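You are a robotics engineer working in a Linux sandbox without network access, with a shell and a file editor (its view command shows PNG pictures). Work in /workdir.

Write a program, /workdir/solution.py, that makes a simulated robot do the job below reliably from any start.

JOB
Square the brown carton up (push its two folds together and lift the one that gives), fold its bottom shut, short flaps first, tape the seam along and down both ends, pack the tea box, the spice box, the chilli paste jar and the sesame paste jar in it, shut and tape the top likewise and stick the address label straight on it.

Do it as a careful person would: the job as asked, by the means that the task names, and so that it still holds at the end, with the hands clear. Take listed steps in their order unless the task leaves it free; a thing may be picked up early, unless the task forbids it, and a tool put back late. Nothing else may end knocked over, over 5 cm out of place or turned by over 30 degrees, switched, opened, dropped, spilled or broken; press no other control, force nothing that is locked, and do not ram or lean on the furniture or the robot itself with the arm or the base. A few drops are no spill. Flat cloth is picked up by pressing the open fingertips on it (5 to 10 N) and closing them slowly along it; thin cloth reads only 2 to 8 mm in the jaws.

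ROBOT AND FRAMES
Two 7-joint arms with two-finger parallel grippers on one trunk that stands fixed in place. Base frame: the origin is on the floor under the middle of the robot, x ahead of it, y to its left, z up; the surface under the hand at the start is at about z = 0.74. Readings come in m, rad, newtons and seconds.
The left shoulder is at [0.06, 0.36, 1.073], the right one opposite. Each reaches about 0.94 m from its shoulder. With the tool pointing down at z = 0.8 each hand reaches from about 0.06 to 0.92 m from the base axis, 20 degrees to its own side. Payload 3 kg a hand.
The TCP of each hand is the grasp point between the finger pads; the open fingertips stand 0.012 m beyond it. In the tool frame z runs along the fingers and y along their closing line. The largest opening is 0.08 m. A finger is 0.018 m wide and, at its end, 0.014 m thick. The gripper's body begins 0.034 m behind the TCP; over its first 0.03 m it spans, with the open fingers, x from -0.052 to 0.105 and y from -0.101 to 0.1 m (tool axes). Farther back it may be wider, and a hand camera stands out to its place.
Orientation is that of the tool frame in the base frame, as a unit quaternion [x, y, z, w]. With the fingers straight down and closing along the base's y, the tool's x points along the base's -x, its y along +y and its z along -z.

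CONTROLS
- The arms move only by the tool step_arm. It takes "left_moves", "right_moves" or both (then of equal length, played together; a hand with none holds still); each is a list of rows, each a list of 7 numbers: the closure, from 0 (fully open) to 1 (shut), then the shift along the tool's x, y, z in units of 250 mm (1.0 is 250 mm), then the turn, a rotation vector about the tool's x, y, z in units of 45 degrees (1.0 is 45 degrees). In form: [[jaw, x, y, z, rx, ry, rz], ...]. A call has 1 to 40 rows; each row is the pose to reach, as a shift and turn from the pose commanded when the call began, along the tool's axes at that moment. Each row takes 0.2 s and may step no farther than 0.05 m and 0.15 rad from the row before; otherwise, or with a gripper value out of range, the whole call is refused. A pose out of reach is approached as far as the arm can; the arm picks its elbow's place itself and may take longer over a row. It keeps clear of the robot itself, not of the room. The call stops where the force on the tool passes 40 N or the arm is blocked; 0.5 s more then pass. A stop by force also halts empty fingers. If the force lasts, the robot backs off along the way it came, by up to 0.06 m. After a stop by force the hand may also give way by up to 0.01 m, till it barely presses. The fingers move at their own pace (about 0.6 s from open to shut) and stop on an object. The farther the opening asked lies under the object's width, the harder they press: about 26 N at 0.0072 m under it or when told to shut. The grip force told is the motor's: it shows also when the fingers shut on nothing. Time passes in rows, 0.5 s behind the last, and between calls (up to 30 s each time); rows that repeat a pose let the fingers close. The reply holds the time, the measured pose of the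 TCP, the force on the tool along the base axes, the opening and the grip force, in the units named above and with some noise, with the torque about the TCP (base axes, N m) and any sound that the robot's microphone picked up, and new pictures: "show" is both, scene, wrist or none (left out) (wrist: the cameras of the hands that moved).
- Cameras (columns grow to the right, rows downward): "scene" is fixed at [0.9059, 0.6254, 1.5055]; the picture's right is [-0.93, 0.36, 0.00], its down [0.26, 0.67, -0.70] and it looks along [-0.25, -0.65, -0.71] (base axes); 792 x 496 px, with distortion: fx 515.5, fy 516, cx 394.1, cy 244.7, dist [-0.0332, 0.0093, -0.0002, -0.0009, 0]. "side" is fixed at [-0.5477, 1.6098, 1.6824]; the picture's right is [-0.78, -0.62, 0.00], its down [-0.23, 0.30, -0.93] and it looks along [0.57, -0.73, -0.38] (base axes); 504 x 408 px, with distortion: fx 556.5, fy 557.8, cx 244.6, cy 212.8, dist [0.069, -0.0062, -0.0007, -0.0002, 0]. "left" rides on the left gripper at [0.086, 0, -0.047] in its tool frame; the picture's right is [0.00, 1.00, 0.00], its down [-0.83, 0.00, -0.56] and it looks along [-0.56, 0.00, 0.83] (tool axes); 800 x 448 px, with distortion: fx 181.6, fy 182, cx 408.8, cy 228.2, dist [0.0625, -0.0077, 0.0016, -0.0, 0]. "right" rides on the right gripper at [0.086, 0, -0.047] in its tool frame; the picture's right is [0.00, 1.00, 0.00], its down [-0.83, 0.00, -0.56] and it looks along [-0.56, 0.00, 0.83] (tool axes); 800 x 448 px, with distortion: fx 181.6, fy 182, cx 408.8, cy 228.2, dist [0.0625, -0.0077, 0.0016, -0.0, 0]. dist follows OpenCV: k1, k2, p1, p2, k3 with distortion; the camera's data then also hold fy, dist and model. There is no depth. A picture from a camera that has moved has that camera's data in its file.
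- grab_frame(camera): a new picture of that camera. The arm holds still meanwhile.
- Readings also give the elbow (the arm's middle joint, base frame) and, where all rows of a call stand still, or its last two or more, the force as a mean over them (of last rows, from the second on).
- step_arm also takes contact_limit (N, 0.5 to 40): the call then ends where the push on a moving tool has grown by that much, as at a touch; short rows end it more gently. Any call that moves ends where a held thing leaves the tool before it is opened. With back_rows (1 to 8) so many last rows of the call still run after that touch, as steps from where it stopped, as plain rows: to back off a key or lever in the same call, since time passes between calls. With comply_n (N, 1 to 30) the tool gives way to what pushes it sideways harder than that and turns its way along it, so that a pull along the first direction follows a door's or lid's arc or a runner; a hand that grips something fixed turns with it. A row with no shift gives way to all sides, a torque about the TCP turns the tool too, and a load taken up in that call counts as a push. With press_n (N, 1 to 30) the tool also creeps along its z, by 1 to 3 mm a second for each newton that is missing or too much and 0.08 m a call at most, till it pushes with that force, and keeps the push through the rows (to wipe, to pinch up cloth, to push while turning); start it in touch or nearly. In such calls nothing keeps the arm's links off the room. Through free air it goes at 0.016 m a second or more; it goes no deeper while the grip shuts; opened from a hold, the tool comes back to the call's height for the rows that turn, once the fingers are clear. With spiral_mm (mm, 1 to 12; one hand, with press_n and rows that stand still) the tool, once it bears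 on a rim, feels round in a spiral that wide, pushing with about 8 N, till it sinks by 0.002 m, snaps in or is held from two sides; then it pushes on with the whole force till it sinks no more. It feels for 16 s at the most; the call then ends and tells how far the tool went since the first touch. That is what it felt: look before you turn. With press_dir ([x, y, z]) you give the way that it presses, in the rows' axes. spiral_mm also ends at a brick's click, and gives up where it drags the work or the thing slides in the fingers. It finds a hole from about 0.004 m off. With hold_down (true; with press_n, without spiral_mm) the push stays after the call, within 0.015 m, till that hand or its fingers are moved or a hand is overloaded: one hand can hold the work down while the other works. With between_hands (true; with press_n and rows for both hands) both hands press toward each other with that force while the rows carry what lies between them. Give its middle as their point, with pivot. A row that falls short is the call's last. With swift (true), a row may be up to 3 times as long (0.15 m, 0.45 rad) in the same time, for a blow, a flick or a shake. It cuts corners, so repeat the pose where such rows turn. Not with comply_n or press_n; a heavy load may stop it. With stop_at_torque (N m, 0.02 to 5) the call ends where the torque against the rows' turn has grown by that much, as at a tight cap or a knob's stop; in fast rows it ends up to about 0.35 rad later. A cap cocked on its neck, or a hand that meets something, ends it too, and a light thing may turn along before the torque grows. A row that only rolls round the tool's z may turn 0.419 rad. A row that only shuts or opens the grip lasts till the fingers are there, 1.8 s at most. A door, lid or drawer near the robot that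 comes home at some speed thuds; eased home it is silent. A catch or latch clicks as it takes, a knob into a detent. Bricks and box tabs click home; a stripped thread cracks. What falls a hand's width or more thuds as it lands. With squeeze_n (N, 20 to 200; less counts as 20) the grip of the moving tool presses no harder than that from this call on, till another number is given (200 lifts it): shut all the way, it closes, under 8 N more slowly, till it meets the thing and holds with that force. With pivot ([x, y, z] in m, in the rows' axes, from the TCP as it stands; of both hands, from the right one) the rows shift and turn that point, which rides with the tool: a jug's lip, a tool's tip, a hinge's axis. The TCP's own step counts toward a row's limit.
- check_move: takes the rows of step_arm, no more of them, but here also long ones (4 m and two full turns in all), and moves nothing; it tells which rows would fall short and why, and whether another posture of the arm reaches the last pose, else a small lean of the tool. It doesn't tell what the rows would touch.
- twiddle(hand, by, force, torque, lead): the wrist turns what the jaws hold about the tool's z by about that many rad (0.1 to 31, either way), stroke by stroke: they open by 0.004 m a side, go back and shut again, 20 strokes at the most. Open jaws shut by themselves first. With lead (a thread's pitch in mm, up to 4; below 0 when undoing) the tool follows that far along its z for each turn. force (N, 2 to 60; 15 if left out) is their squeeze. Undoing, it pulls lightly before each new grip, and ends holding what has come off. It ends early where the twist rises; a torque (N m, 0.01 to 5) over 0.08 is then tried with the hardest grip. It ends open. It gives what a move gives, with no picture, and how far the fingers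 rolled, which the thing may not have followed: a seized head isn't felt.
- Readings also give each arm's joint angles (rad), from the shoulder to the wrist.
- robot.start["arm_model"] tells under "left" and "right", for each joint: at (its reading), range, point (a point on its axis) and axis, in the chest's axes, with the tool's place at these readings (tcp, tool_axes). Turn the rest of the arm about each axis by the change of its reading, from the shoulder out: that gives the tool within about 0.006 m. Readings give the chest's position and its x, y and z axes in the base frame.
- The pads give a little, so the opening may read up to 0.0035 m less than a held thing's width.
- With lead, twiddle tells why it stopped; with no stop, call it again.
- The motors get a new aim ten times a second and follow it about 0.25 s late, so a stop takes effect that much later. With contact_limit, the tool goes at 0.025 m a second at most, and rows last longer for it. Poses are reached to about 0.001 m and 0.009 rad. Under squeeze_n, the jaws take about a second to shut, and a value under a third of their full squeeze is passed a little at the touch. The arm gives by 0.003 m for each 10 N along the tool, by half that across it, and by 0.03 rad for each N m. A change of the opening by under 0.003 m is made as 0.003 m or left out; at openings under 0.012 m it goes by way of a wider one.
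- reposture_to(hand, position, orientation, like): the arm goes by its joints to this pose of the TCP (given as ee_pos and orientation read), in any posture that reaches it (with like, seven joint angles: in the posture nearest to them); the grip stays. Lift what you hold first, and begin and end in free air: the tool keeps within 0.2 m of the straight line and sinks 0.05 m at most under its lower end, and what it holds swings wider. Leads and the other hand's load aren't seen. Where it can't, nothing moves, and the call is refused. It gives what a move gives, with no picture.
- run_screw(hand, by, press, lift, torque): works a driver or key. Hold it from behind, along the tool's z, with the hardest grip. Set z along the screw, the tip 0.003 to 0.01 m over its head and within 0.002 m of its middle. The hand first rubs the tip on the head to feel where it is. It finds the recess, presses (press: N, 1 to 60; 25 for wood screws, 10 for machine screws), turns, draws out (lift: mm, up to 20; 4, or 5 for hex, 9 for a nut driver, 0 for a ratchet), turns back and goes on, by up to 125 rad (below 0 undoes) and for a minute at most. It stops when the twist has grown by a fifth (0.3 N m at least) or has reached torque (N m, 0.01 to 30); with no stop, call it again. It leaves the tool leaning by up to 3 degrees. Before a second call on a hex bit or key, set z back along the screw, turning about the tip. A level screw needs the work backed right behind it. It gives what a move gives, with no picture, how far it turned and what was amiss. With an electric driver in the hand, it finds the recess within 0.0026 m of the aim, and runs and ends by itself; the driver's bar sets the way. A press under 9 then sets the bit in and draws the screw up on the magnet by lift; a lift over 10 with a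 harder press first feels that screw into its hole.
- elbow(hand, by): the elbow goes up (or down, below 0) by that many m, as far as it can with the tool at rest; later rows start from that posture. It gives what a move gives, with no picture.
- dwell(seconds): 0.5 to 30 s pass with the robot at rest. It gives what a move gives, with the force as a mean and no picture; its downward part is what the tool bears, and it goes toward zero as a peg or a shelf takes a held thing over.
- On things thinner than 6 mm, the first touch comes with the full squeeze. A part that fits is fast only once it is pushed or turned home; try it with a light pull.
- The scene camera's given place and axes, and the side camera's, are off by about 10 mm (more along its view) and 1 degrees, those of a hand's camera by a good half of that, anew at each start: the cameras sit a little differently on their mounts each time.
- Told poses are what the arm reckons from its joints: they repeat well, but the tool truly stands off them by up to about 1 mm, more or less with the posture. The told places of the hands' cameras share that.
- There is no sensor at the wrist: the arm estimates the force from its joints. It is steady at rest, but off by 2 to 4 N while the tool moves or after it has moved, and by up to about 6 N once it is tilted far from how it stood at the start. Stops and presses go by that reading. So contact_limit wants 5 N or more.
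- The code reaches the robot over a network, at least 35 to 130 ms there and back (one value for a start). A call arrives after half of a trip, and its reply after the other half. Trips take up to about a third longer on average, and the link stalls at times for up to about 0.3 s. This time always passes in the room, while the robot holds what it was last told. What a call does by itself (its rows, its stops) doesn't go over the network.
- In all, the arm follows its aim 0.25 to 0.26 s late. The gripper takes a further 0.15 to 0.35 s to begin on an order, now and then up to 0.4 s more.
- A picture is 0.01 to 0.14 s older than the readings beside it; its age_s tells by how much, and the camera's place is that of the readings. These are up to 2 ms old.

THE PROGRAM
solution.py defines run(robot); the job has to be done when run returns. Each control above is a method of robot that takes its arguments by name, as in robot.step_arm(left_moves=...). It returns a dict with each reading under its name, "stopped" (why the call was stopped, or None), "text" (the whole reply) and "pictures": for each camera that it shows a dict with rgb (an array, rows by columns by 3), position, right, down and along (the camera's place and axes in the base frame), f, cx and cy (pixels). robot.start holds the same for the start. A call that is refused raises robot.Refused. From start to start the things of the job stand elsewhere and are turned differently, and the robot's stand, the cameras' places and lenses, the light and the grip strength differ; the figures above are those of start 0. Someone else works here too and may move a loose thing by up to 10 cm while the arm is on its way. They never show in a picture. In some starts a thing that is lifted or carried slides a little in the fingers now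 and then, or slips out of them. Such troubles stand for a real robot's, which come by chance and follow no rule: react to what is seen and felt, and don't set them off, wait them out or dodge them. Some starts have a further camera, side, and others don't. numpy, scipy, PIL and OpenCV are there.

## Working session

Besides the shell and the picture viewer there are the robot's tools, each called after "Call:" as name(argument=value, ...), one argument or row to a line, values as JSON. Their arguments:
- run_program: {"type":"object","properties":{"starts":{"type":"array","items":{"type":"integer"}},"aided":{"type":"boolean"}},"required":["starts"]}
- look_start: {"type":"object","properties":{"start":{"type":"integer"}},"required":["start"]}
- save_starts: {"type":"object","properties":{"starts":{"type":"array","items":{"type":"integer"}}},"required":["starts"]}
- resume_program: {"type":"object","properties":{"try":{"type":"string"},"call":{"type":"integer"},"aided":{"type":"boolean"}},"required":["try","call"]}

Start 0 reads:
t: 0.0
left_ee_pos: [0.5728, 0.3648, 1.0057]
left_orientation: [-0.001, 1.0, 0.0, 0.0]
left_wrist_force: [0.0, 0.0, 0.0]
left_torque: [0.0, 0.0, 0.0]
left_width: 0.0801
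left_finger_force: 0.1
left_joint angles: [-0.003, -0.024, -0.005, 2.276, 0.0, 0.888, -0.009]
left_elbow: [0.1348, 0.361, 1.391]
right_ee_pos: [0.495, -0.1437, 1.1011]
right_orientation: [0.0, 1.0, 0.0, -0.001]
right_wrist_force: [0.0, 0.0, 0.0]
right_torque: [0.0, 0.0, 0.0]
right_width: 0.0801
right_finger_force: 0.1
right_joint angles: [0.33, -0.208, 0.124, 2.222, 0.028, 1.127, 0.438]
right_elbow: [0.071, -0.3458, 1.3992]
chest position: [0.0, -0.0001, 1.073]
chest axes: [[1.0, 0.0004, 0.0], [-0.0004, 1.0, 0.0], [0.0, 0.0, 1.0]]
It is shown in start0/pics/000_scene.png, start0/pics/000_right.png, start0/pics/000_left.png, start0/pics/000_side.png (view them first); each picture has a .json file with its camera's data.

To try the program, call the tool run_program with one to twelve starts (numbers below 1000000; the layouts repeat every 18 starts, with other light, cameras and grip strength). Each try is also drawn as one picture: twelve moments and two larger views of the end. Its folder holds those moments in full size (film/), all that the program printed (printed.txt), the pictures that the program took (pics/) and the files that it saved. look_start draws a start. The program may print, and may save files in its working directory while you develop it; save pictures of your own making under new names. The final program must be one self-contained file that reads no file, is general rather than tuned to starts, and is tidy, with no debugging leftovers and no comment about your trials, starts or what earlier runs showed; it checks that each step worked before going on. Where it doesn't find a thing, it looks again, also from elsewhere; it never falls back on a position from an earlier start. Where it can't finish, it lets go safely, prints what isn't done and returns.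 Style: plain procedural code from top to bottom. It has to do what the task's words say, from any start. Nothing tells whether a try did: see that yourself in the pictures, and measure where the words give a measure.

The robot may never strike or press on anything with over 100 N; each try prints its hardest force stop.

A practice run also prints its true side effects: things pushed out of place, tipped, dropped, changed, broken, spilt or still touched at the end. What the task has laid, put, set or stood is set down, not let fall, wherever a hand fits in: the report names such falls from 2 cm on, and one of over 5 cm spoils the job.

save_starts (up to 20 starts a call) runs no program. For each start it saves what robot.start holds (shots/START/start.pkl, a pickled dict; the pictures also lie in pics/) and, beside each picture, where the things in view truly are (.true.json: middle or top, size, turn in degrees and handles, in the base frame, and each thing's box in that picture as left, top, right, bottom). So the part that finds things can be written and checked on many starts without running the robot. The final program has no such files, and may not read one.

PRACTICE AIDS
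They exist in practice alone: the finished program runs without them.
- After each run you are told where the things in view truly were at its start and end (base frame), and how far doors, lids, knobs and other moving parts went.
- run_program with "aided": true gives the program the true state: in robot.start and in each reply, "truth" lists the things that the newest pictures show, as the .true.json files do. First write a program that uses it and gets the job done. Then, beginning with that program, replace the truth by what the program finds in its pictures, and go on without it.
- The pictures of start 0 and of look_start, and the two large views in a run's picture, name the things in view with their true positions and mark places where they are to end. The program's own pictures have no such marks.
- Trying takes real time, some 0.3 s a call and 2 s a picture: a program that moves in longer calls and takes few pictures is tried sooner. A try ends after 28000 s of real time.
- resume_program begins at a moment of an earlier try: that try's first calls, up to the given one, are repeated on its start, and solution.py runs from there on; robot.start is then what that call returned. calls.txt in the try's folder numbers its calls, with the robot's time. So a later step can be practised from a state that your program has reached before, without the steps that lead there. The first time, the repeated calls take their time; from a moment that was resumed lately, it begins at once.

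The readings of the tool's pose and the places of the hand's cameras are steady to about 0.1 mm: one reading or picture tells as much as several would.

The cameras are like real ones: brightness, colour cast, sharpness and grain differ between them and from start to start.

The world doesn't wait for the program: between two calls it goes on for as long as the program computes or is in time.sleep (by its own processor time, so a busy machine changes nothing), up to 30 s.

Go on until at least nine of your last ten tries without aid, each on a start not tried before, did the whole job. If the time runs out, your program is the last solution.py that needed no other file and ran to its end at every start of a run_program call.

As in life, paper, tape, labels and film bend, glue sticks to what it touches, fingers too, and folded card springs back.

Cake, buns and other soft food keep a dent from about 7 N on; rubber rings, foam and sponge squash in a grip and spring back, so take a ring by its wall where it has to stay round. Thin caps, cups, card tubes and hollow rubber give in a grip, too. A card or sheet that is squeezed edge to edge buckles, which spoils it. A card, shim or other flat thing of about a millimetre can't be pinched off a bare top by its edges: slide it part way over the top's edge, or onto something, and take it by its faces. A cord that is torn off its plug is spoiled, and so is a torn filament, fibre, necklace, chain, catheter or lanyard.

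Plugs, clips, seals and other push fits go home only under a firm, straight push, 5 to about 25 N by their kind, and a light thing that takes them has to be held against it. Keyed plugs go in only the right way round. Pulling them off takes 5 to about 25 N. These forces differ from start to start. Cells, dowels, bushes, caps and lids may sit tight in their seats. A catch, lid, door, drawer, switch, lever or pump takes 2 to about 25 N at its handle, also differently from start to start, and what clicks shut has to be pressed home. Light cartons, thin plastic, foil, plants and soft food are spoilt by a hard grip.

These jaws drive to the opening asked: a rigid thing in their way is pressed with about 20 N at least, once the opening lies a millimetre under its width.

```bash
cd /workdir && ls -laR . | head -60 && for f in start0/pics/*.json; do echo $f; cat $f; echo; done; nproc; free -g; python3 -c "import numpy, scipy, cv2, PIL; print(numpy.__version__, scipy.__version__, cv2.__version__, PIL.__version__)"; pip list 2>/dev/null | head -50
```

```text
.:
total 16
drwxr-xr-x  4 agent agent 4096 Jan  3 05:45 .
drwxr-xr-x 22 root  root  4096 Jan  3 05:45 ..
drwxr-xr-x  2 agent agent 4096 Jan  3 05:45 pics
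drwxr-xr-x  3 agent agent 4096 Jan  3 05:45 start0

./pics:
total 8
drwxr-xr-x 2 agent agent 4096 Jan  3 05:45 .
drwxr-xr-x 4 agent agent 4096 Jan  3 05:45 ..

./start0:
total 12
drwxr-xr-x 3 agent agent 4096 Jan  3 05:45 .
drwxr-xr-x 4 agent agent 4096 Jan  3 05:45 ..
drwxr-xr-x 2 agent agent 4096 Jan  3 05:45 pics

./start0/pics:
total 1736
drwxr-xr-x 2 agent agent   4096 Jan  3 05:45 .
drwxr-xr-x 3 agent agent   4096 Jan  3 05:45 ..
-rw-r--r-- 1 agent agent    272 Jan  1  1970 000_left.json
-rw-r--r-- 1 agent agent 563728 Jan  1  1970 000_left.png
-rw-r--r-- 1 agent agent    273 Jan  1  1970 000_right.json
-rw-r--r-- 1 agent agent 437822 Jan  1  1970 000_right.png
-rw-r--r-- 1 agent agent    278 Jan  1  1970 000_scene.json
-rw-r--r-- 1 agent agent 473708 Jan  1  1970 000_scene.png
-rw-r--r-- 1 agent agent    276 Jan  1  1970 000_side.json
-rw-r--r-- 1 agent agent 273461 Jan  1  1970 000_side.png
start0/pics/000_left.json
{"position": [0.4867, 0.3653, 1.0527], "right": [-0.001, 1.0, -0.0008], "down": [0.8267, 0.0011, 0.5625], "along": [0.5625, -0.0001, -0.8267], "f": 181.6, "cx": 408.8, "cy": 228.2, "fy": 182.0, "dist": [0.0625, -0.0077, 0.0016, -0.0, 0], "model": "radial", "age_s": 0.079}
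start0/pics/000_right.json
{"position": [0.4088, -0.1433, 1.1473], "right": [0.0005, 1.0, -0.0012], "down": [0.8275, 0.0003, 0.5614], "along": [0.5614, -0.0013, -0.8275], "f": 181.6, "cx": 408.8, "cy": 228.2, "fy": 182.0, "dist": [0.0625, -0.0077, 0.0016, -0.0, 0], "model": "radial", "age_s": 0.097}
start0/pics/000_scene.json
{"position": [0.9059, 0.6254, 1.5055], "right": [-0.9332, 0.3593, 0.0], "down": [0.2568, 0.6672, -0.6992], "along": [-0.2512, -0.6525, -0.7149], "f": 515.5, "cx": 394.1, "cy": 244.7, "fy": 516.0, "dist": [-0.0332, 0.0093, -0.0002, -0.0009, 0], "model": "radial", "age_s": 0.089}
start0/pics/000_side.json
{"position": [-0.5477, 1.6098, 1.6824], "right": [-0.784, -0.6208, 0.0], "down": [-0.2344, 0.2959, -0.926], "along": [0.5749, -0.726, -0.3775], "f": 556.5, "cx": 244.6, "cy": 212.8, "fy": 557.8, "dist": [0.069, -0.0062, -0.0007, -0.0002, 0], "model": "radial", "age_s": 0.068}
2
               total        used        free      shared  buff/cache   available
Mem:               3           0           3           0           0           3
Swap:              0           0           0
2.3.5 1.16.1 4.12.0 12.3.0
```

View /workdir/start0/pics/000_scene.png

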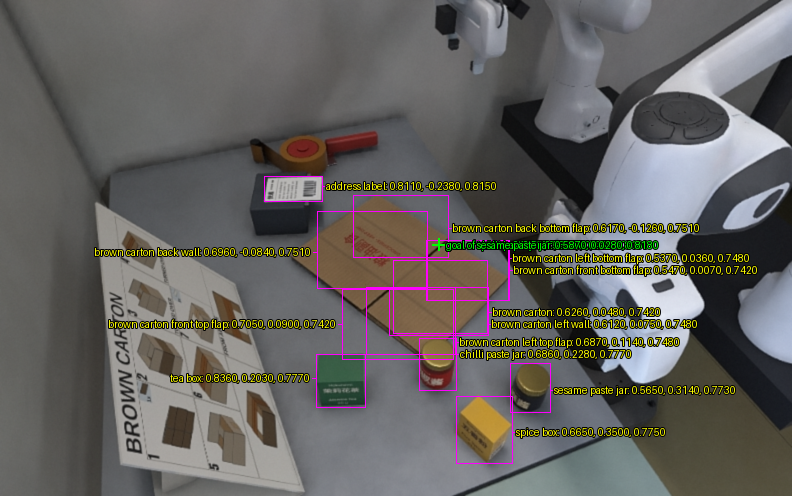

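View /workdir/start0/pics/000_right.png

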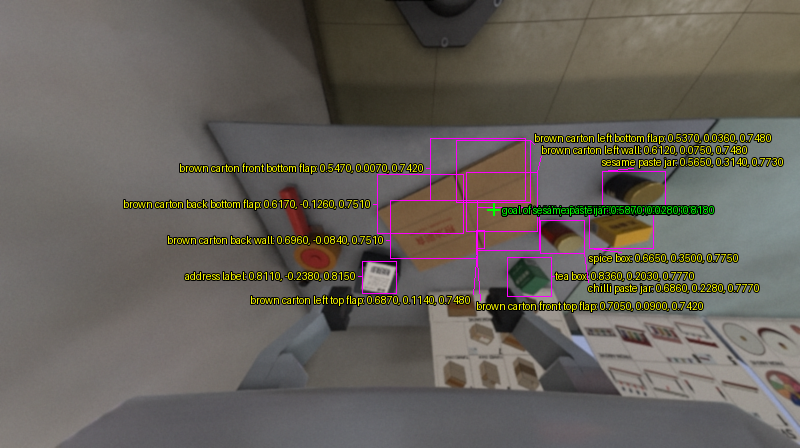

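View /workdir/start0/pics/000_left.png

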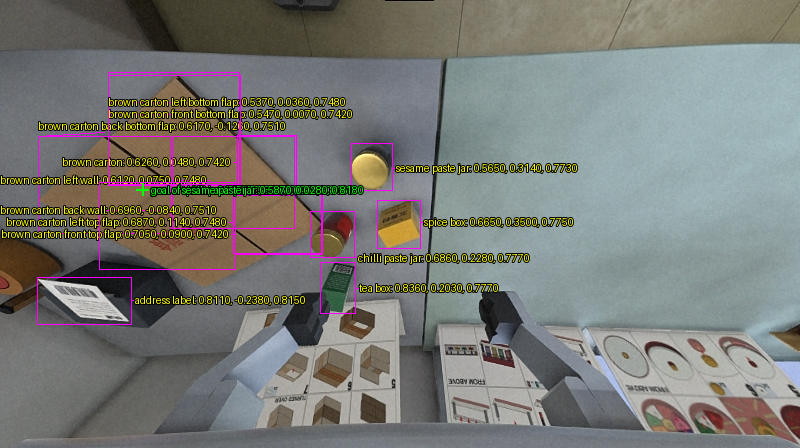

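View /workdir/start0/pics/000_side.png

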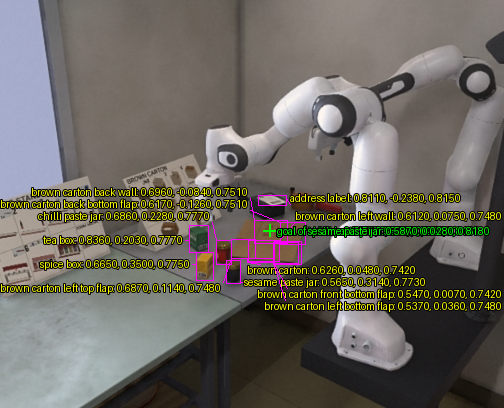

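Call:
save_starts(
  starts=[0,1,2,3,4,5,6,7,8,9,10,11,12,13,14,15,16,17],
)

```text
shots/0: start.pkl, pics/000_scene.true.json, pics/000_right.true.json, pics/000_left.true.json, pics/000_side.true.json
shots/1: start.pkl, pics/000_scene.true.json, pics/000_right.true.json, pics/000_left.true.json, pics/000_side.true.json
shots/2: start.pkl, pics/000_scene.true.json, pics/000_right.true.json, pics/000_left.true.json, pics/000_side.true.json
shots/3: start.pkl, pics/000_scene.true.json, pics/000_right.true.json, pics/000_left.true.json, pics/000_side.true.json
shots/4: start.pkl, pics/000_scene.true.json, pics/000_right.true.json, pics/000_left.true.json, pics/000_side.true.json
shots/5: start.pkl, pics/000_scene.true.json, pics/000_right.true.json, pics/000_left.true.json, pics/000_side.true.json
shots/6: start.pkl, pics/000_scene.true.json, pics/000_right.true.json, pics/000_left.true.json, pics/000_side.true.json
shots/7: start.pkl, pics/000_scene.true.json, pics/000_right.true.json, pics/000_left.true.json, pics/000_side.true.json
shots/8: start.pkl, pics/000_scene.true.json, pics/000_right.true.json, pics/000_left.true.json, pics/000_side.true.json
shots/9: start.pkl, pics/000_scene.true.json, pics/000_right.true.json, pics/000_left.true.json, pics/000_side.true.json
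shots/10: start.pkl, pics/000_scene.true.json, pics/000_right.true.json, pics/000_left.true.json, pics/000_side.true.json
shots/11: start.pkl, pics/000_scene.true.json, pics/000_right.true.json, pics/000_left.true.json, pics/000_side.true.json
shots/12: start.pkl, pics/000_scene.true.json, pics/000_right.true.json, pics/000_left.true.json, pics/000_side.true.json
shots/13: start.pkl, pics/000_scene.true.json, pics/000_right.true.json, pics/000_left.true.json, pics/000_side.true.json
shots/14: start.pkl, pics/000_scene.true.json, pics/000_right.true.json, pics/000_left.true.json, pics/000_side.true.json
shots/15: start.pkl, pics/000_scene.true.json, pics/000_right.true.json, pics/000_left.true.json, pics/000_side.true.json
shots/16: start.pkl, pics/000_scene.true.json, pics/000_right.true.json, pics/000_left.true.json, pics/000_side.true.json
shots/17: start.pkl, pics/000_scene.true.json, pics/000_right.true.json, pics/000_left.true.json, pics/000_side.true.json
```

```bash
cd /workdir && ls -R shots/0; cat shots/0/pics/000_scene.true.json; echo; python3 -c "
import pickle
s=pickle.load(open('shots/0/start.pkl','rb'))
for k,v in s.items():
    if k=='pictures':
        for c,p in v.items(): print(c,{a:(b if a!='rgb' else b.shape) for a,b in p.items()})
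    else: print(k,repr(v))
"
```

```text
shots/0:
pics
start.pkl

shots/0/pics:
000_left.json
000_left.png
000_left.true.json
000_right.json
000_right.png
000_right.true.json
000_scene.json
000_scene.png
000_scene.true.json
000_side.json
000_side.png
000_side.true.json
{"time_s": 0.0, "things": [{"name": "brown carton", "centre": [0.626, 0.048, 0.742], "size": [0.21, 0.101, 0.004], "yaw": -62.0, "tilt": 0, "foot_top_z": [0.74, 0.743], "box": [389, 287, 488, 335]}, {"name": "tea box", "centre": [0.836, 0.203, 0.777], "size": [0.07, 0.048, 0.075], "yaw": -18.0, "tilt": 0, "foot_top_z": [0.74, 0.815], "box": [316, 354, 365, 407]}, {"name": "brown carton inside", "top": [0.587, 0.028, 0.818], "size": [0.198, 0.138], "yaw": -62.0}, {"name": "spice box", "centre": [0.665, 0.35, 0.775], "size": [0.062, 0.04, 0.07], "yaw": 113.0, "tilt": 0, "foot_top_z": [0.74, 0.81], "box": [456, 396, 512, 463]}, {"name": "chilli paste jar", "centre": [0.686, 0.228, 0.777], "size": [0.054, 0.054, 0.074], "yaw": 111.0, "tilt": 0, "foot_top_z": [0.74, 0.814], "box": [419, 338, 456, 390]}, {"name": "sesame paste jar", "centre": [0.565, 0.314, 0.773], "size": [0.052, 0.052, 0.066], "yaw": 84.0, "tilt": 0, "foot_top_z": [0.74, 0.806], "box": [510, 363, 550, 412]}, {"name": "address label", "centre": [0.811, -0.238, 0.815], "size": [0.076, 0.114, 0.0], "yaw": -106.0, "tilt": 0, "foot_top_z": [0.814, 0.816], "box": [264, 176, 322, 201]}, {"name": "brown carton back bottom flap", "centre": [0.617, -0.126, 0.751], "handles": [[0.606, -0.17, 0.751]], "moves": "turns", "axis": [0.46, -0.89, 0.0], "pivot": [0.651, -0.108, 0.751], "now": 0.0, "shut_open": [90.0, 0.0], "box": [353, 195, 448, 257]}, {"name": "brown carton left top flap", "centre": [0.687, 0.114, 0.748], "handles": [[0.714, 0.128, 0.748]], "moves":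 "turns", "axis": [-0.46, 0.89, -0.03], "pivot": [0.653, 0.097, 0.748], "now": 0.0, "shut_open": [90.0, 0.0], "box": [366, 287, 455, 354]}, {"name": "brown carton left wall", "centre": [0.612, 0.075, 0.748], "moves": "turns", "axis": [-0.89, -0.46, 0.0], "pivot": [0.647, 0.009, 0.749], "now": 2.0, "shut_open": [90.0, 0.0], "box": [393, 260, 487, 333]}, {"name": "brown carton front bottom flap", "centre": [0.547, 0.007, 0.742], "handles": [[0.505, 0.023, 0.742]], "moves": "turns", "axis": [-0.46, 0.89, 0.0], "pivot": [0.581, 0.025, 0.742], "now": 0.0, "shut_open": [90.0, 0.0], "box": [426, 240, 509, 300]}, {"name": "brown carton left bottom flap", "centre": [0.537, 0.036, 0.748], "handles": [[0.522, 0.0, 0.749]], "moves": "turns", "axis": [0.46, -0.89, 0.03], "pivot": [0.571, 0.053, 0.748], "now": 0.0, "shut_open": [90.0, 0.0], "box": [427, 240, 508, 300]}, {"name": "brown carton front top flap", "centre": [0.705, 0.09, 0.742], "handles": [[0.731, 0.103, 0.742]], "moves": "turns", "axis": [0.46, -0.89, 0.0], "pivot": [0.671, 0.072, 0.742], "now": 0.0, "shut_open": [90.0, 0.0], "box": [342, 289, 453, 359]}, {"name": "brown carton back wall", "centre": [0.696, -0.084, 0.751], "moves": "turns", "axis": [-0.89, -0.46, 0.0], "pivot": [0.744, -0.177, 0.749], "now": 178.0, "shut_open": [90.0, 0.0], "box": [317, 211, 427, 288]}]}
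stopped None
text 't: 0.0\nleft_ee_pos: [0.5728, 0.3648, 1.0057]\nleft_orientation: [-0.001, 1.0, 0.0, 0.0]\nleft_wrist_force: [0.0, 0.0, 0.0]\nleft_torque: [0.0, 0.0, 0.0]\nleft_width: 0.0801\nleft_finger_force: 0.1\nleft_joint angles: [-0.003, -0.024, -0.005, 2.276, 0.0, 0.888, -0.009]\nleft_elbow: [0.1348, 0.361, 1.391]\nright_ee_pos: [0.495, -0.1437, 1.1011]\nright_orientation: [0.0, 1.0, 0.0, -0.001]\nright_wrist_force: [0.0, 0.0, 0.0]\nright_torque: [0.0, 0.0, 0.0]\nright_width: 0.0801\nright_finger_force: 0.1\nright_joint angles: [0.33, -0.208, 0.124, 2.222, 0.028, 1.127, 0.438]\nright_elbow: [0.071, -0.3458, 1.3992]\nchest position: [0.0, -0.0001, 1.073]\nchest axes: [[1.0, 0.0004, 0.0], [-0.0004, 1.0, 0.0], [0.0, 0.0, 1.0]]'
t 0.0
left_ee_pos [0.5728, 0.3648, 1.0057]
left_orientation [-0.001, 1.0, 0.0, 0.0]
left_wrist_force [0.0, 0.0, 0.0]
left_torque [0.0, 0.0, 0.0]
left_width 0.0801
left_finger_force 0.1
left_joint angles [-0.003, -0.024, -0.005, 2.276, 0.0, 0.888, -0.009]
left_elbow [0.1348, 0.361, 1.391]
right_ee_pos [0.495, -0.1437, 1.1011]
right_orientation [0.0, 1.0, 0.0, -0.001]
right_wrist_force [0.0, 0.0, 0.0]
right_torque [0.0, 0.0, 0.0]
right_width 0.0801
right_finger_force 0.1
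right_joint angles [0.33, -0.208, 0.124, 2.222, 0.028, 1.127, 0.438]
right_elbow [0.071, -0.3458, 1.3992]
chest position [0.0, -0.0001, 1.073]
chest axes [[1.0, 0.0004, 0.0], [-0.0004, 1.0, 0.0], [0.0, 0.0, 1.0]]
scene {'position': array([0.9059, 0.6254, 1.5055]), 'right': array([-0.9332,  0.3593,  0.    ]), 'down': array([ 0.2568,  0.6672, -0.6992]), 'along': array([-0.2512, -0.6525, -0.7149]), 'f': 515.5, 'cx': 394.1, 'cy': 244.7, 'fy': 516.0, 'dist': array([-0.0332,  0.0093, -0.0002, -0.0009,  0.    ]), 'model': 'radial', 'age_s': 0.089, 'rgb': (496, 792, 3)}
right {'position': array([ 0.4088, -0.1433,  1.1473]), 'right': array([ 5.0e-04,  1.0e+00, -1.2e-03]), 'down': array([8.275e-01, 3.000e-04, 5.614e-01]), 'along': array([ 0.5614, -0.0013, -0.8275]), 'f': 181.6, 'cx': 408.8, 'cy': 228.2, 'fy': 182.0, 'dist': array([ 0.0625, -0.0077,  0.0016, -0.    ,  0.    ]), 'model': 'radial', 'age_s': 0.097, 'rgb': (448, 800, 3)}
left {'position': array([0.4867, 0.3653, 1.0527]), 'right': array([-1.e-03,  1.e+00, -8.e-04]), 'down': array([0.8267, 0.0011, 0.5625]), 'along': array([ 5.625e-01, -1.000e-04, -8.267e-01]), 'f': 181.6, 'cx': 408.8, 'cy': 228.2, 'fy': 182.0, 'dist': array([ 0.0625, -0.0077,  0.0016, -0.    ,  0.    ]), 'model': 'radial', 'age_s': 0.079, 'rgb': (448, 800, 3)}
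side {'position': array([-0.5477,  1.6098,  1.6824]), 'right': array([-0.784 , -0.6208,  0.    ]), 'down': array([-0.2344,  0.2959, -0.926 ]), 'along': array([ 0.5749, -0.726 , -0.3775]), 'f': 556.5, 'cx': 244.6, 'cy': 212.8, 'fy': 557.8, 'dist': array([ 0.069 , -0.0062, -0.0007, -0.0002,  0.    ]), 'model': 'radial', 'age_s': 0.068, 'rgb': (408, 504, 3)}
arm_model {'left': {'at': [-0.00332, -0.02356, -0.00576, 2.27643, 0.00017, 0.88907, -0.0082], 'range': [[-2.86234, 2.86234], [-1.72788, 1.72788], [-2.86234, 2.86234], [0.10472, 3.03687], [-2.86234, 2.86234], [-0.57596, 3.12414], [-3.64774, 2.07694]], 'point': [[0.06, 0.36, 0.0], [0.06, 0.36, 0.0], [0.0526, 0.36, 0.3159], [0.135, 0.3607, 0.3179], [0.4851, 0.3639, 0.1398], [0.4851, 0.3639, 0.1398], [0.5731, 0.3647, 0.0328]], 'axis': [[0.0, 0.0, -1.0], [-0.0034, 1.0, 0.0], [0.0236, 0.0001, -0.9997], [-0.0092, 1.0, -0.0001], [-0.7762, -0.007, 0.6304], [-0.0093, 1.0, -0.0003], [0.0004, 0.0003, 1.0]], 'slides': [False, False, False, False, False, False, False], 'tcp': [0.573, 0.3647, -0.0672], 'tool_axes': [[-1.0, -0.0011, 0.0004], [-0.0011, 1.0, -0.0003], [-0.0004, -0.0003, -1.0]]}, 'right': {'at': [0.33039, -0.20822, 0.12322, 2.22268, 0.02827, 1.12748, 0.4386], 'range': [[-2.86234, 2.86234], [-1.72788, 1.72788], [-2.86234, 2.86234], [0.10472, 3.03687], [-2.86234, 2.86234], [-0.57596, 3.12414], [-3.64774, 2.07694]], 'point': [[0.06, -0.36, 0.0], [0.06, -0.36, 0.0], [-0.0018, -0.3812, 0.3092], [0.0707, -0.3456, 0.3261], [0.4156, -0.1811, 0.2352], [0.4156, -0.1811, 0.2352], [0.4951, -0.1438, 0.1281]], 'axis': [[0.0, 0.0, 1.0], [-0.3244, 0.9459, 0.0], [-0.1955, -0.067, 0.9784], [-0.4357, 0.8997, -0.0254], [0.8171, 0.3835, -0.4305], [-0.4249, 0.9053, 0.0001], [-0.0016, -0.0007, -1.0]], 'slides': [False, False, False, False, False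, False, False], 'tcp': [0.4949, -0.1439, 0.0281], 'tool_axes': [[-1.0, -0.0002, 0.0016], [-0.0002, 1.0, -0.0007], [-0.0016, -0.0007, -1.0]]}}
```

```bash
cd /workdir && python3 -c "
from PIL import Image
import numpy as np
for part in range(2):
    W=Image.new('RGB',(660*3,413*3))
    for i in range(9):
        im=Image.open(f'shots/{i+9*part}/pics/000_scene.png').resize((660,413))
        W.paste(im,(660*(i%3),413*(i//3)))
    W.save(f'pics/m{part}.jpg',quality=88)
"
```

```text
(no output)
```

View /workdir/pics/m0.jpg

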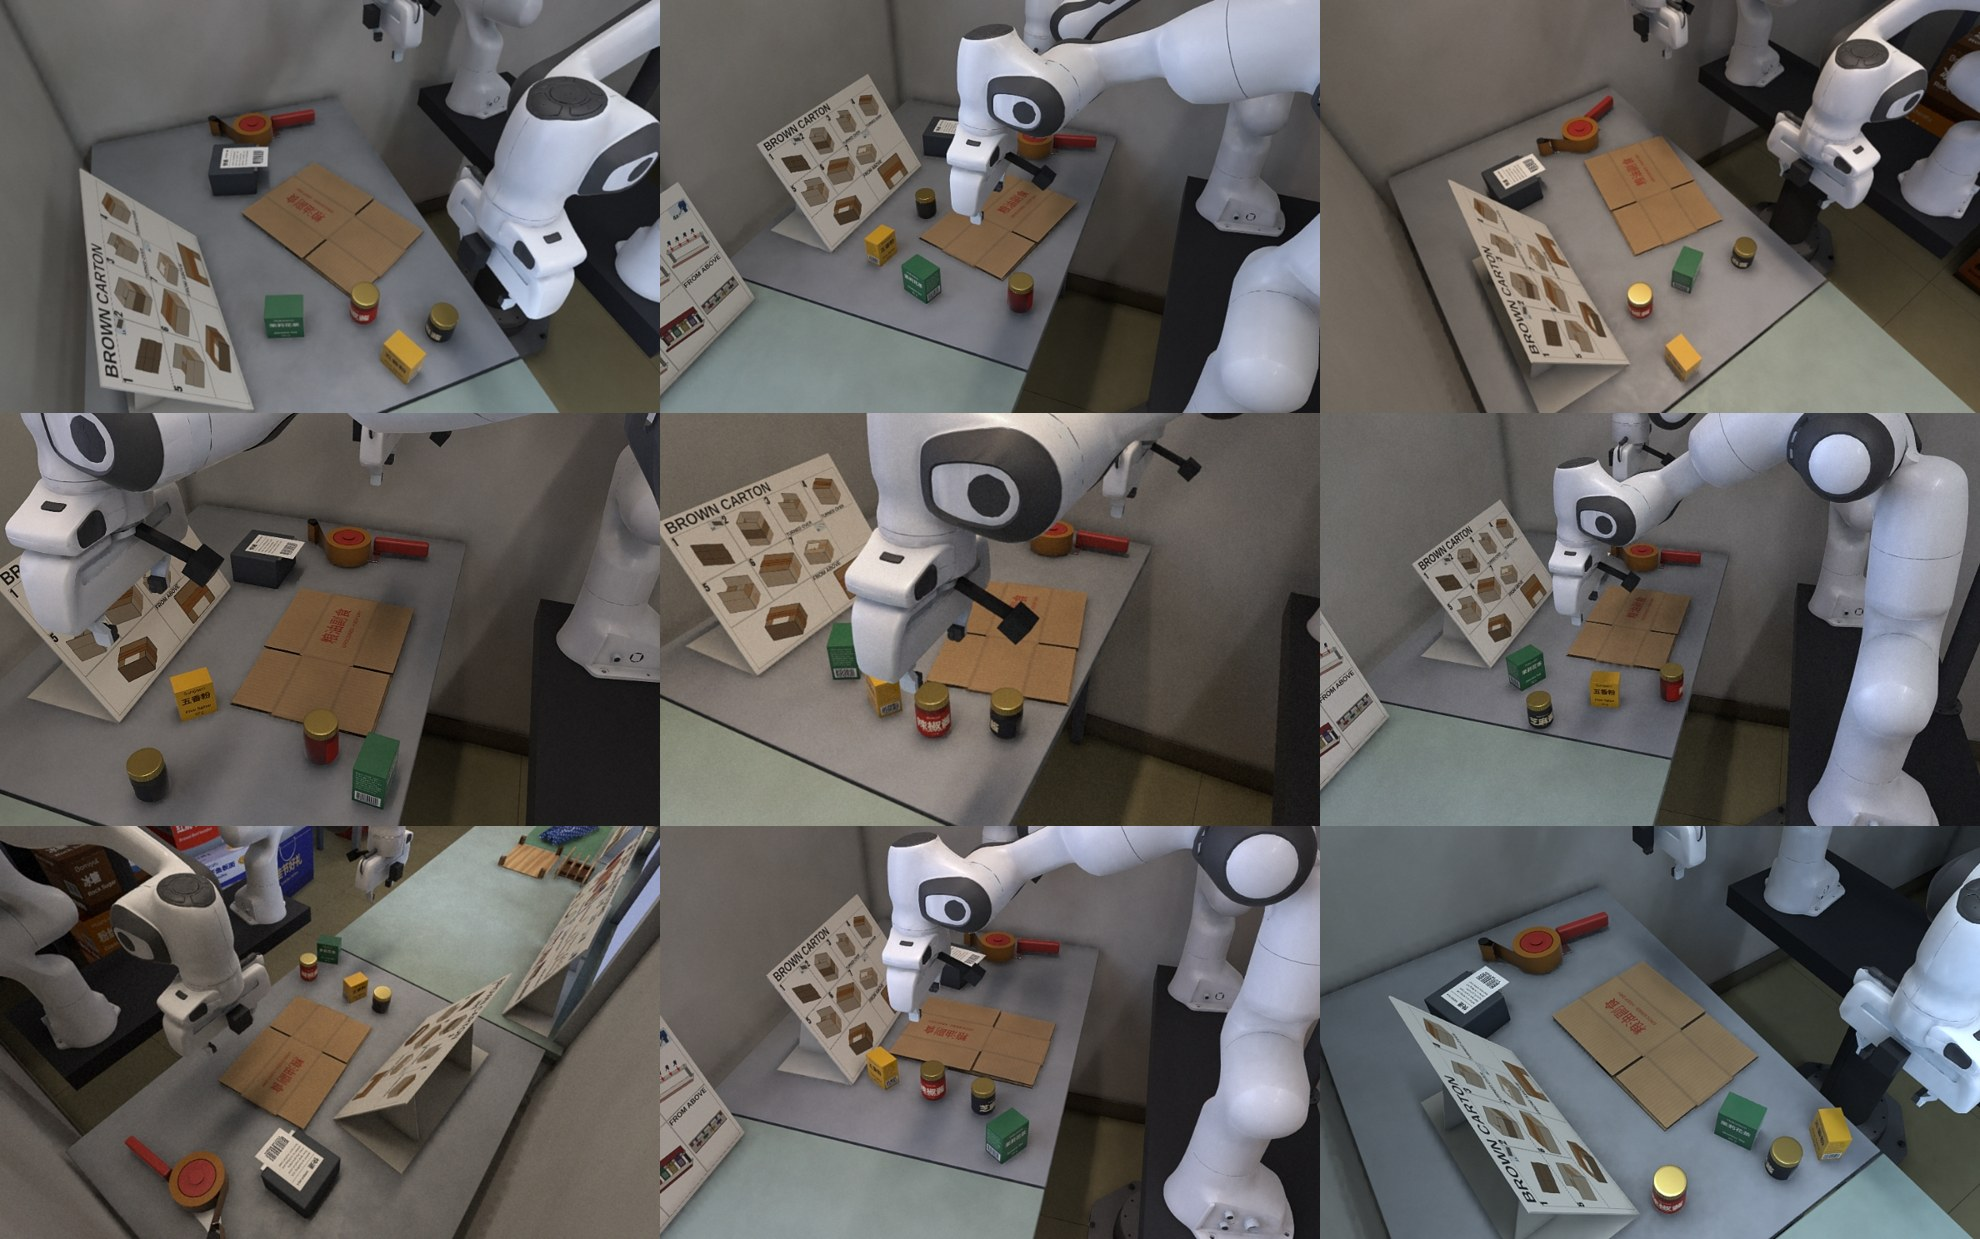

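```bash
cd /workdir && python3 -c "
import json,glob,pickle
names=['brown carton','tea box','spice box','chilli paste jar','sesame paste jar','address label']
allnames=set()
T={}
for s in range(18):
    d={}
    for f in glob.glob(f'shots/{s}/pics/*.true.json'):
        for t in json.load(open(f))['things']:
            d[t['name']]=t; allnames.add(t['name'])
    T[s]=d
print(allnames)
for n in names:
    print(n)
    for s in range(18):
        t=T[s].get(n)
        if t: print('  ',s,t['centre'],t['size'],t['yaw'],t['foot_top_z'])
for s in range(18):
    st=pickle.load(open(f'shots/{s}/start.pkl','rb'))
    print(s,st['left_ee_pos'],st['right_ee_pos'],st['chest position'],st['chest axes'][0],st['pictures']['scene']['position'],st['pictures']['scene']['f'],st['pictures']['left']['f'],st['pictures']['left']['rgb'].shape,st['pictures']['scene']['rgb'].shape)
"
```

```text
{'brown carton left top flap', 'brown carton inside', 'brown carton front top flap', 'spice box', 'brown carton right bottom flap', 'brown carton right top flap', 'brown carton right wall', 'brown carton', 'brown carton front bottom flap', 'brown carton left bottom flap', 'label feeder', 'sesame paste jar', 'brown carton left wall', 'address label', 'brown carton back wall', 'red tape gun', 'brown carton back top flap', 'tea box', 'brown carton back bottom flap', 'chilli paste jar'}
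brown carton
   0 [0.626, 0.048, 0.742] [0.21, 0.101, 0.004] -62.0 [0.74, 0.743]
   1 [0.618, -0.026, 0.742] [0.21, 0.101, 0.004] -105.0 [0.74, 0.743]
   2 [0.684, -0.035, 0.742] [0.21, 0.101, 0.004] -100.0 [0.74, 0.743]
   3 [0.545, -0.105, 0.742] [0.21, 0.101, 0.004] -90.0 [0.74, 0.743]
   4 [0.642, 0.007, 0.742] [0.21, 0.101, 0.004] -78.0 [0.74, 0.743]
   5 [0.595, -0.055, 0.742] [0.21, 0.101, 0.004] -90.0 [0.74, 0.743]
   6 [0.577, 0.01, 0.742] [0.21, 0.101, 0.004] -83.0 [0.74, 0.743]
   7 [0.52, 0.027, 0.742] [0.21, 0.101, 0.004] -2.0 [0.74, 0.743]
   8 [0.624, -0.103, 0.742] [0.21, 0.101, 0.004] -83.0 [0.74, 0.743]
   9 [0.627, 0.03, 0.742] [0.21, 0.101, 0.004] -71.0 [0.74, 0.743]
   10 [0.534, 0.059, 0.742] [0.21, 0.101, 0.004] -58.0 [0.74, 0.743]
   11 [0.666, -0.014, 0.742] [0.21, 0.101, 0.004] -87.0 [0.74, 0.743]
   12 [0.464, -0.088, 0.742] [0.21, 0.101, 0.004] -70.0 [0.74, 0.743]
   13 [0.632, -0.179, 0.742] [0.21, 0.101, 0.004] -65.0 [0.74, 0.743]
   14 [0.658, -0.034, 0.742] [0.21, 0.101, 0.004] -74.0 [0.74, 0.743]
   15 [0.626, -0.036, 0.742] [0.21, 0.101, 0.004] -112.0 [0.74, 0.743]
   16 [0.588, -0.112, 0.742] [0.21, 0.101, 0.004] -84.0 [0.74, 0.744]
   17 [0.711, 0.014, 0.742] [0.21, 0.101, 0.004] -113.0 [0.74, 0.743]
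tea box
   0 [0.836, 0.203, 0.777] [0.07, 0.048, 0.075] -18.0 [0.74, 0.815]
   1 [0.678, 0.196, 0.777] [0.07, 0.048, 0.075] -18.0 [0.74, 0.815]
   2 [0.762, 0.162, 0.777] [0.07, 0.048, 0.075] -150.0 [0.74, 0.815]
   3 [0.393, 0.08, 0.777] [0.07, 0.048, 0.075] 87.0 [0.74, 0.815]
   4 [0.889, 0.156, 0.777] [0.07, 0.048, 0.075] -61.0 [0.74, 0.815]
   5 [0.774, 0.159, 0.777] [0.07, 0.048, 0.075] 61.0 [0.74, 0.815]
   6 [0.406, 0.295, 0.777] [0.07, 0.048, 0.075] -156.0 [0.74, 0.815]
   7 [0.438, 0.341, 0.777] [0.07, 0.048, 0.075] -123.0 [0.74, 0.815]
   8 [0.631, 0.087, 0.777] [0.07, 0.048, 0.075] 116.0 [0.74, 0.815]
   9 [0.671, 0.327, 0.777] [0.07, 0.048, 0.075] -81.0 [0.74, 0.815]
   10 [0.759, 0.347, 0.777] [0.07, 0.048, 0.075] -4.0 [0.74, 0.815]
   11 [0.789, 0.19, 0.777] [0.07, 0.048, 0.075] 177.0 [0.74, 0.815]
   12 [0.616, 0.083, 0.777] [0.07, 0.048, 0.075] 78.0 [0.74, 0.815]
   13 [0.553, 0.056, 0.777] [0.07, 0.048, 0.075] -144.0 [0.74, 0.815]
   14 [0.574, 0.186, 0.777] [0.07, 0.048, 0.075] 140.0 [0.74, 0.815]
   15 [0.746, 0.101, 0.777] [0.07, 0.048, 0.075] -85.0 [0.74, 0.815]
   16 [0.584, 0.057, 0.777] [0.07, 0.048, 0.075] 99.0 [0.74, 0.815]
   17 [0.743, 0.357, 0.777] [0.07, 0.048, 0.075] -82.0 [0.74, 0.815]
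spice box
   0 [0.665, 0.35, 0.775] [0.062, 0.04, 0.07] 113.0 [0.74, 0.81]
   1 [0.817, 0.13, 0.775] [0.062, 0.04, 0.07] -100.0 [0.74, 0.81]
   2 [0.895, 0.31, 0.775] [0.062, 0.04, 0.07] 91.0 [0.74, 0.81]
   3 [0.721, 0.023, 0.775] [0.062, 0.04, 0.07] -137.0 [0.74, 0.81]
   4 [0.777, 0.207, 0.775] [0.062, 0.04, 0.07] -36.0 [0.74, 0.81]
   5 [0.573, 0.183, 0.775] [0.062, 0.04, 0.07] -171.0 [0.74, 0.81]
   6 [0.574, 0.203, 0.775] [0.062, 0.04, 0.07] -110.0 [0.74, 0.81]
   7 [0.753, 0.223, 0.775] [0.062, 0.04, 0.07] -30.0 [0.74, 0.81]
   8 [0.519, 0.193, 0.775] [0.062, 0.04, 0.07] 60.0 [0.74, 0.81]
   9 [0.637, 0.213, 0.775] [0.062, 0.04, 0.07] 142.0 [0.74, 0.81]
   10 [0.699, 0.123, 0.775] [0.062, 0.04, 0.07] -81.0 [0.74, 0.81]
   11 [0.596, 0.204, 0.775] [0.062, 0.04, 0.07] 147.0 [0.74, 0.81]
   12 [0.691, 0.199, 0.775] [0.062, 0.04, 0.07] 61.0 [0.74, 0.81]
   13 [0.506, 0.19, 0.775] [0.062, 0.04, 0.07] 150.0 [0.74, 0.81]
   14 [0.683, 0.289, 0.775] [0.062, 0.04, 0.07] 163.0 [0.74, 0.81]
   15 [0.699, 0.339, 0.775] [0.062, 0.04, 0.07] 161.0 [0.74, 0.81]
   16 [0.471, 0.187, 0.775] [0.062, 0.04, 0.07] 24.0 [0.74, 0.81]
   17 [0.54, 0.298, 0.775] [0.062, 0.04, 0.07] 98.0 [0.74, 0.81]
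chilli paste jar
   0 [0.686, 0.228, 0.777] [0.054, 0.054, 0.074] 111.0 [0.74, 0.814]
   1 [0.463, 0.158, 0.777] [0.054, 0.054, 0.074] 2.0 [0.74, 0.814]
   2 [0.892, 0.162, 0.777] [0.054, 0.054, 0.074] 124.0 [0.74, 0.814]
   3 [0.488, 0.046, 0.777] [0.054, 0.054, 0.074] -17.0 [0.74, 0.814]
   4 [0.675, 0.218, 0.777] [0.054, 0.054, 0.074] -146.0 [0.74, 0.814]
   5 [0.437, 0.126, 0.777] [0.054, 0.054, 0.074] -61.0 [0.74, 0.814]
   6 [0.409, 0.186, 0.777] [0.054, 0.054, 0.074] 53.0 [0.74, 0.814]
   7 [0.63, 0.232, 0.777] [0.054, 0.054, 0.074] -170.0 [0.74, 0.814]
   8 [0.805, 0.118, 0.777] [0.054, 0.054, 0.074] 128.0 [0.74, 0.814]
   9 [0.866, 0.182, 0.777] [0.054, 0.054, 0.074] -15.0 [0.74, 0.814]
   10 [0.493, 0.322, 0.777] [0.054, 0.054, 0.074] -18.0 [0.74, 0.814]
   11 [0.699, 0.211, 0.777] [0.054, 0.054, 0.074] 19.0 [0.74, 0.814]
   12 [0.732, -0.068, 0.777] [0.054, 0.054, 0.074] 37.0 [0.74, 0.814]
   13 [0.727, 0.051, 0.777] [0.054, 0.054, 0.074] -22.0 [0.74, 0.814]
   14 [0.664, 0.209, 0.777] [0.054, 0.054, 0.074] -85.0 [0.74, 0.814]
   15 [0.704, 0.268, 0.777] [0.054, 0.054, 0.074] 176.0 [0.74, 0.814]
   16 [0.677, 0.174, 0.777] [0.054, 0.054, 0.074] 82.0 [0.74, 0.814]
   17 [0.704, 0.253, 0.777] [0.054, 0.054, 0.074] 12.0 [0.74, 0.814]
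sesame paste jar
   0 [0.565, 0.314, 0.773] [0.052, 0.052, 0.066] 84.0 [0.74, 0.806]
   1 [0.793, -0.057, 0.773] [0.052, 0.052, 0.066] -4.0 [0.74, 0.806]
   2 [0.625, 0.204, 0.773] [0.052, 0.052, 0.066] 93.0 [0.74, 0.806]
   3 [0.704, 0.187, 0.773] [0.052, 0.052, 0.066] 86.0 [0.74, 0.806]
   4 [0.57, 0.171, 0.773] [0.052, 0.052, 0.066] 110.0 [0.74, 0.806]
   5 [0.687, 0.281, 0.773] [0.052, 0.052, 0.066] -143.0 [0.74, 0.806]
   6 [0.662, 0.21, 0.773] [0.052, 0.052, 0.066] -99.0 [0.74, 0.806]
   7 [0.513, 0.245, 0.773] [0.052, 0.052, 0.066] -112.0 [0.74, 0.806]
   8 [0.616, 0.181, 0.773] [0.052, 0.052, 0.066] 35.0 [0.74, 0.806]
   9 [0.759, 0.247, 0.773] [0.052, 0.052, 0.066] 84.0 [0.74, 0.806]
   10 [0.67, 0.245, 0.773] [0.052, 0.052, 0.066] 37.0 [0.74, 0.806]
   11 [0.877, 0.136, 0.773] [0.052, 0.052, 0.066] 173.0 [0.74, 0.806]
   12 [0.539, 0.223, 0.773] [0.052, 0.052, 0.066] -160.0 [0.74, 0.806]
   13 [0.824, -0.021, 0.773] [0.052, 0.052, 0.066] 128.0 [0.74, 0.806]
   14 [0.853, 0.311, 0.773] [0.052, 0.052, 0.066] -172.0 [0.74, 0.806]
   15 [0.796, 0.208, 0.773] [0.052, 0.052, 0.066] -28.0 [0.74, 0.806]
   16 [0.791, 0.091, 0.773] [0.052, 0.052, 0.066] 139.0 [0.74, 0.806]
   17 [0.866, 0.17, 0.773] [0.052, 0.052, 0.066] 90.0 [0.74, 0.806]
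address label
   0 [0.811, -0.238, 0.815] [0.076, 0.114, 0.0] -106.0 [0.814, 0.816]
   1 [0.855, -0.383, 0.815] [0.076, 0.114, 0.0] -80.0 [0.814, 0.816]
   2 [0.946, -0.314, 0.815] [0.076, 0.114, 0.0] -88.0 [0.814, 0.816]
   3 [0.75, -0.41, 0.815] [0.076, 0.114, 0.0] -90.0 [0.814, 0.816]
   4 [0.929, -0.334, 0.815] [0.076, 0.114, 0.0] -91.0 [0.814, 0.816]
   5 [0.8, -0.36, 0.815] [0.076, 0.114, 0.0] -90.0 [0.814, 0.816]
   6 [0.771, -0.308, 0.815] [0.076, 0.114, 0.0] -88.0 [0.814, 0.816]
   7 [0.714, -0.24, 0.815] [0.076, 0.114, 0.0] -102.0 [0.814, 0.816]
   8 [0.892, -0.435, 0.815] [0.076, 0.114, 0.0] -74.0 [0.814, 0.816]
   9 [0.916, -0.255, 0.815] [0.076, 0.114, 0.0] -91.0 [0.814, 0.816]
   10 [0.882, -0.262, 0.815] [0.076, 0.114, 0.0] -89.0 [0.814, 0.816]
   11 [0.923, -0.302, 0.815] [0.076, 0.114, 0.0] -88.0 [0.814, 0.816]
   12 [0.799, -0.436, 0.815] [0.076, 0.114, 0.0] -84.0 [0.814, 0.816]
   13 [0.888, -0.432, 0.815] [0.076, 0.114, 0.0] -86.0 [0.814, 0.816]
   14 [0.926, -0.34, 0.815] [0.076, 0.114, 0.0] -88.0 [0.814, 0.816]
   15 [0.8, -0.31, 0.815] [0.076, 0.114, 0.0] -90.0 [0.814, 0.816]
   16 [0.878, -0.414, 0.815] [0.076, 0.114, 0.0] -122.0 [0.814, 0.816]
   17 [0.9, -0.26, 0.815] [0.076, 0.114, 0.0] -90.0 [0.814, 0.816]
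0 [0.5728, 0.3648, 1.0057] [0.495, -0.1437, 1.1011] [0.0, -0.0001, 1.073] [1.0, 0.0004, 0.0] [0.9059 0.6254 1.5055] 515.5 181.6 (448, 800, 3) (496, 792, 3)
1 [0.4996, 0.2594, 1.0872] [0.5843, -0.325, 1.0135] [-0.0001, -0.0002, 1.0729] [1.0, 0.0004, 0.0] [0.2258 0.9349 1.6261] 647.9 181.6 (448, 800, 3) (496, 792, 3)
2 [0.558, 0.2462, 1.005] [0.5514, -0.2495, 1.0703] [0.0001, 0.0, 1.0731] [1.0, 0.0, 0.0] [1.1017 0.4902 1.5742] 492.3 181.6 (448, 800, 3) (496, 792, 3)
3 [0.6407, 0.1927, 1.0986] [0.4972, -0.3301, 1.0639] [-0.0, -0.0, 1.0729] [1.0, 0.0004, 0.0] [0.303  0.5708 1.4262] 647.9 181.6 (448, 800, 3) (496, 792, 3)
4 [0.5773, 0.3522, 1.0169] [0.4984, -0.1406, 1.0266] [-0.0, 0.0001, 1.0729] [1.0, 0.0004, 0.0] [0.3398 0.725  1.3651] 647.9 181.6 (448, 800, 3) (496, 792, 3)
5 [0.5998, 0.2055, 1.0011] [0.6234, -0.2165, 1.1074] [0.0001, 0.0001, 1.0729] [1.0, 0.0, 0.0] [0.2775 1.0531 1.545 ] 647.9 181.6 (448, 800, 3) (496, 792, 3)
6 [0.5373, 0.3464, 1.0153] [0.5956, -0.2488, 1.0212] [0.0001, 0.0001, 1.0729] [1.0, 0.0004, 0.0] [ 1.0061 -0.4688  1.5462] 448.2 181.6 (448, 800, 3) (496, 792, 3)
7 [0.6067, 0.3004, 1.0409] [0.6088, -0.234, 1.0122] [0.0, 0.0, 1.0729] [1.0, 0.0004, 0.0] [0.2941 1.0341 1.581 ] 647.9 181.6 (448, 800, 3) (496, 792, 3)
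8 [0.5206, 0.2284, 1.0029] [0.5244, -0.3053, 1.0494] [-0.0, 0.0, 1.0728] [1.0, 0.0004, 0.0] [1.0222 0.3861 1.6034] 628.3 181.6 (448, 800, 3) (496, 792, 3)
9 [0.4726, 0.3193, 1.0591] [0.6488, -0.2219, 1.0176] [-0.0001, -0.0, 1.073] [1.0, 0.0004, 0.0] [0.5463 0.6726 1.5413] 647.9 181.6 (448, 800, 3) (496, 792, 3)
10 [0.5141, 0.3836, 1.0628] [0.4799, -0.0744, 1.0205] [-0.0001, 0.0, 1.0729] [1.0, 0.0004, 0.0] [ 0.9912 -0.3197  1.6902] 398.9 181.6 (448, 800, 3) (496, 792, 3)
11 [0.3539, 0.6597, 1.0252] [0.4964, -0.1417, 1.0179] [-0.0, 0.0001, 1.073] [1.0, 0.0004, 0.0] [0.2724 0.7183 1.7071] 647.9 181.6 (448, 800, 3) (496, 792, 3)
12 [0.4907, 0.1516, 1.0863] [0.6015, -0.2692, 1.0701] [0.0, 0.0, 1.0729] [1.0, 0.0004, 0.0] [0.0841 0.7673 1.778 ] 647.9 181.6 (448, 800, 3) (496, 792, 3)
13 [0.6451, 0.1255, 1.0072] [0.6025, -0.3508, 1.0184] [0.0, 0.0001, 1.0729] [1.0, 0.0004, 0.0] [0.1209 1.2073 1.8429] 647.9 181.6 (448, 800, 3) (496, 792, 3)
14 [0.5321, 0.2077, 1.0839] [0.6005, -0.1961, 1.0088] [0.0, -0.0, 1.0729] [1.0, 0.0004, 0.0] [0.2098 0.5968 1.382 ] 647.9 181.6 (448, 800, 3) (496, 792, 3)
15 [0.5934, 0.2585, 1.0484] [0.5054, -0.1701, 1.1014] [0.0, -0.0002, 1.073] [1.0, 0.0004, 0.0] [ 1.0051 -0.3593  1.6258] 470.0 181.6 (448, 800, 3) (496, 792, 3)
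16 [0.4935, 0.1884, 1.0241] [0.5831, -0.278, 1.095] [-0.0001, 0.0001, 1.0729] [1.0, 0.0, 0.0] [ 1.0145 -0.5333  1.6688] 401.0 181.6 (448, 800, 3) (496, 792, 3)
17 [0.436, 0.2715, 1.0827] [0.6249, -0.1544, 1.0051] [-0.0, -0.0001, 1.0729] [1.0, 0.0004, 0.0] [0.484  0.6563 1.6052] 647.9 181.6 (448, 800, 3) (496, 792, 3)
```

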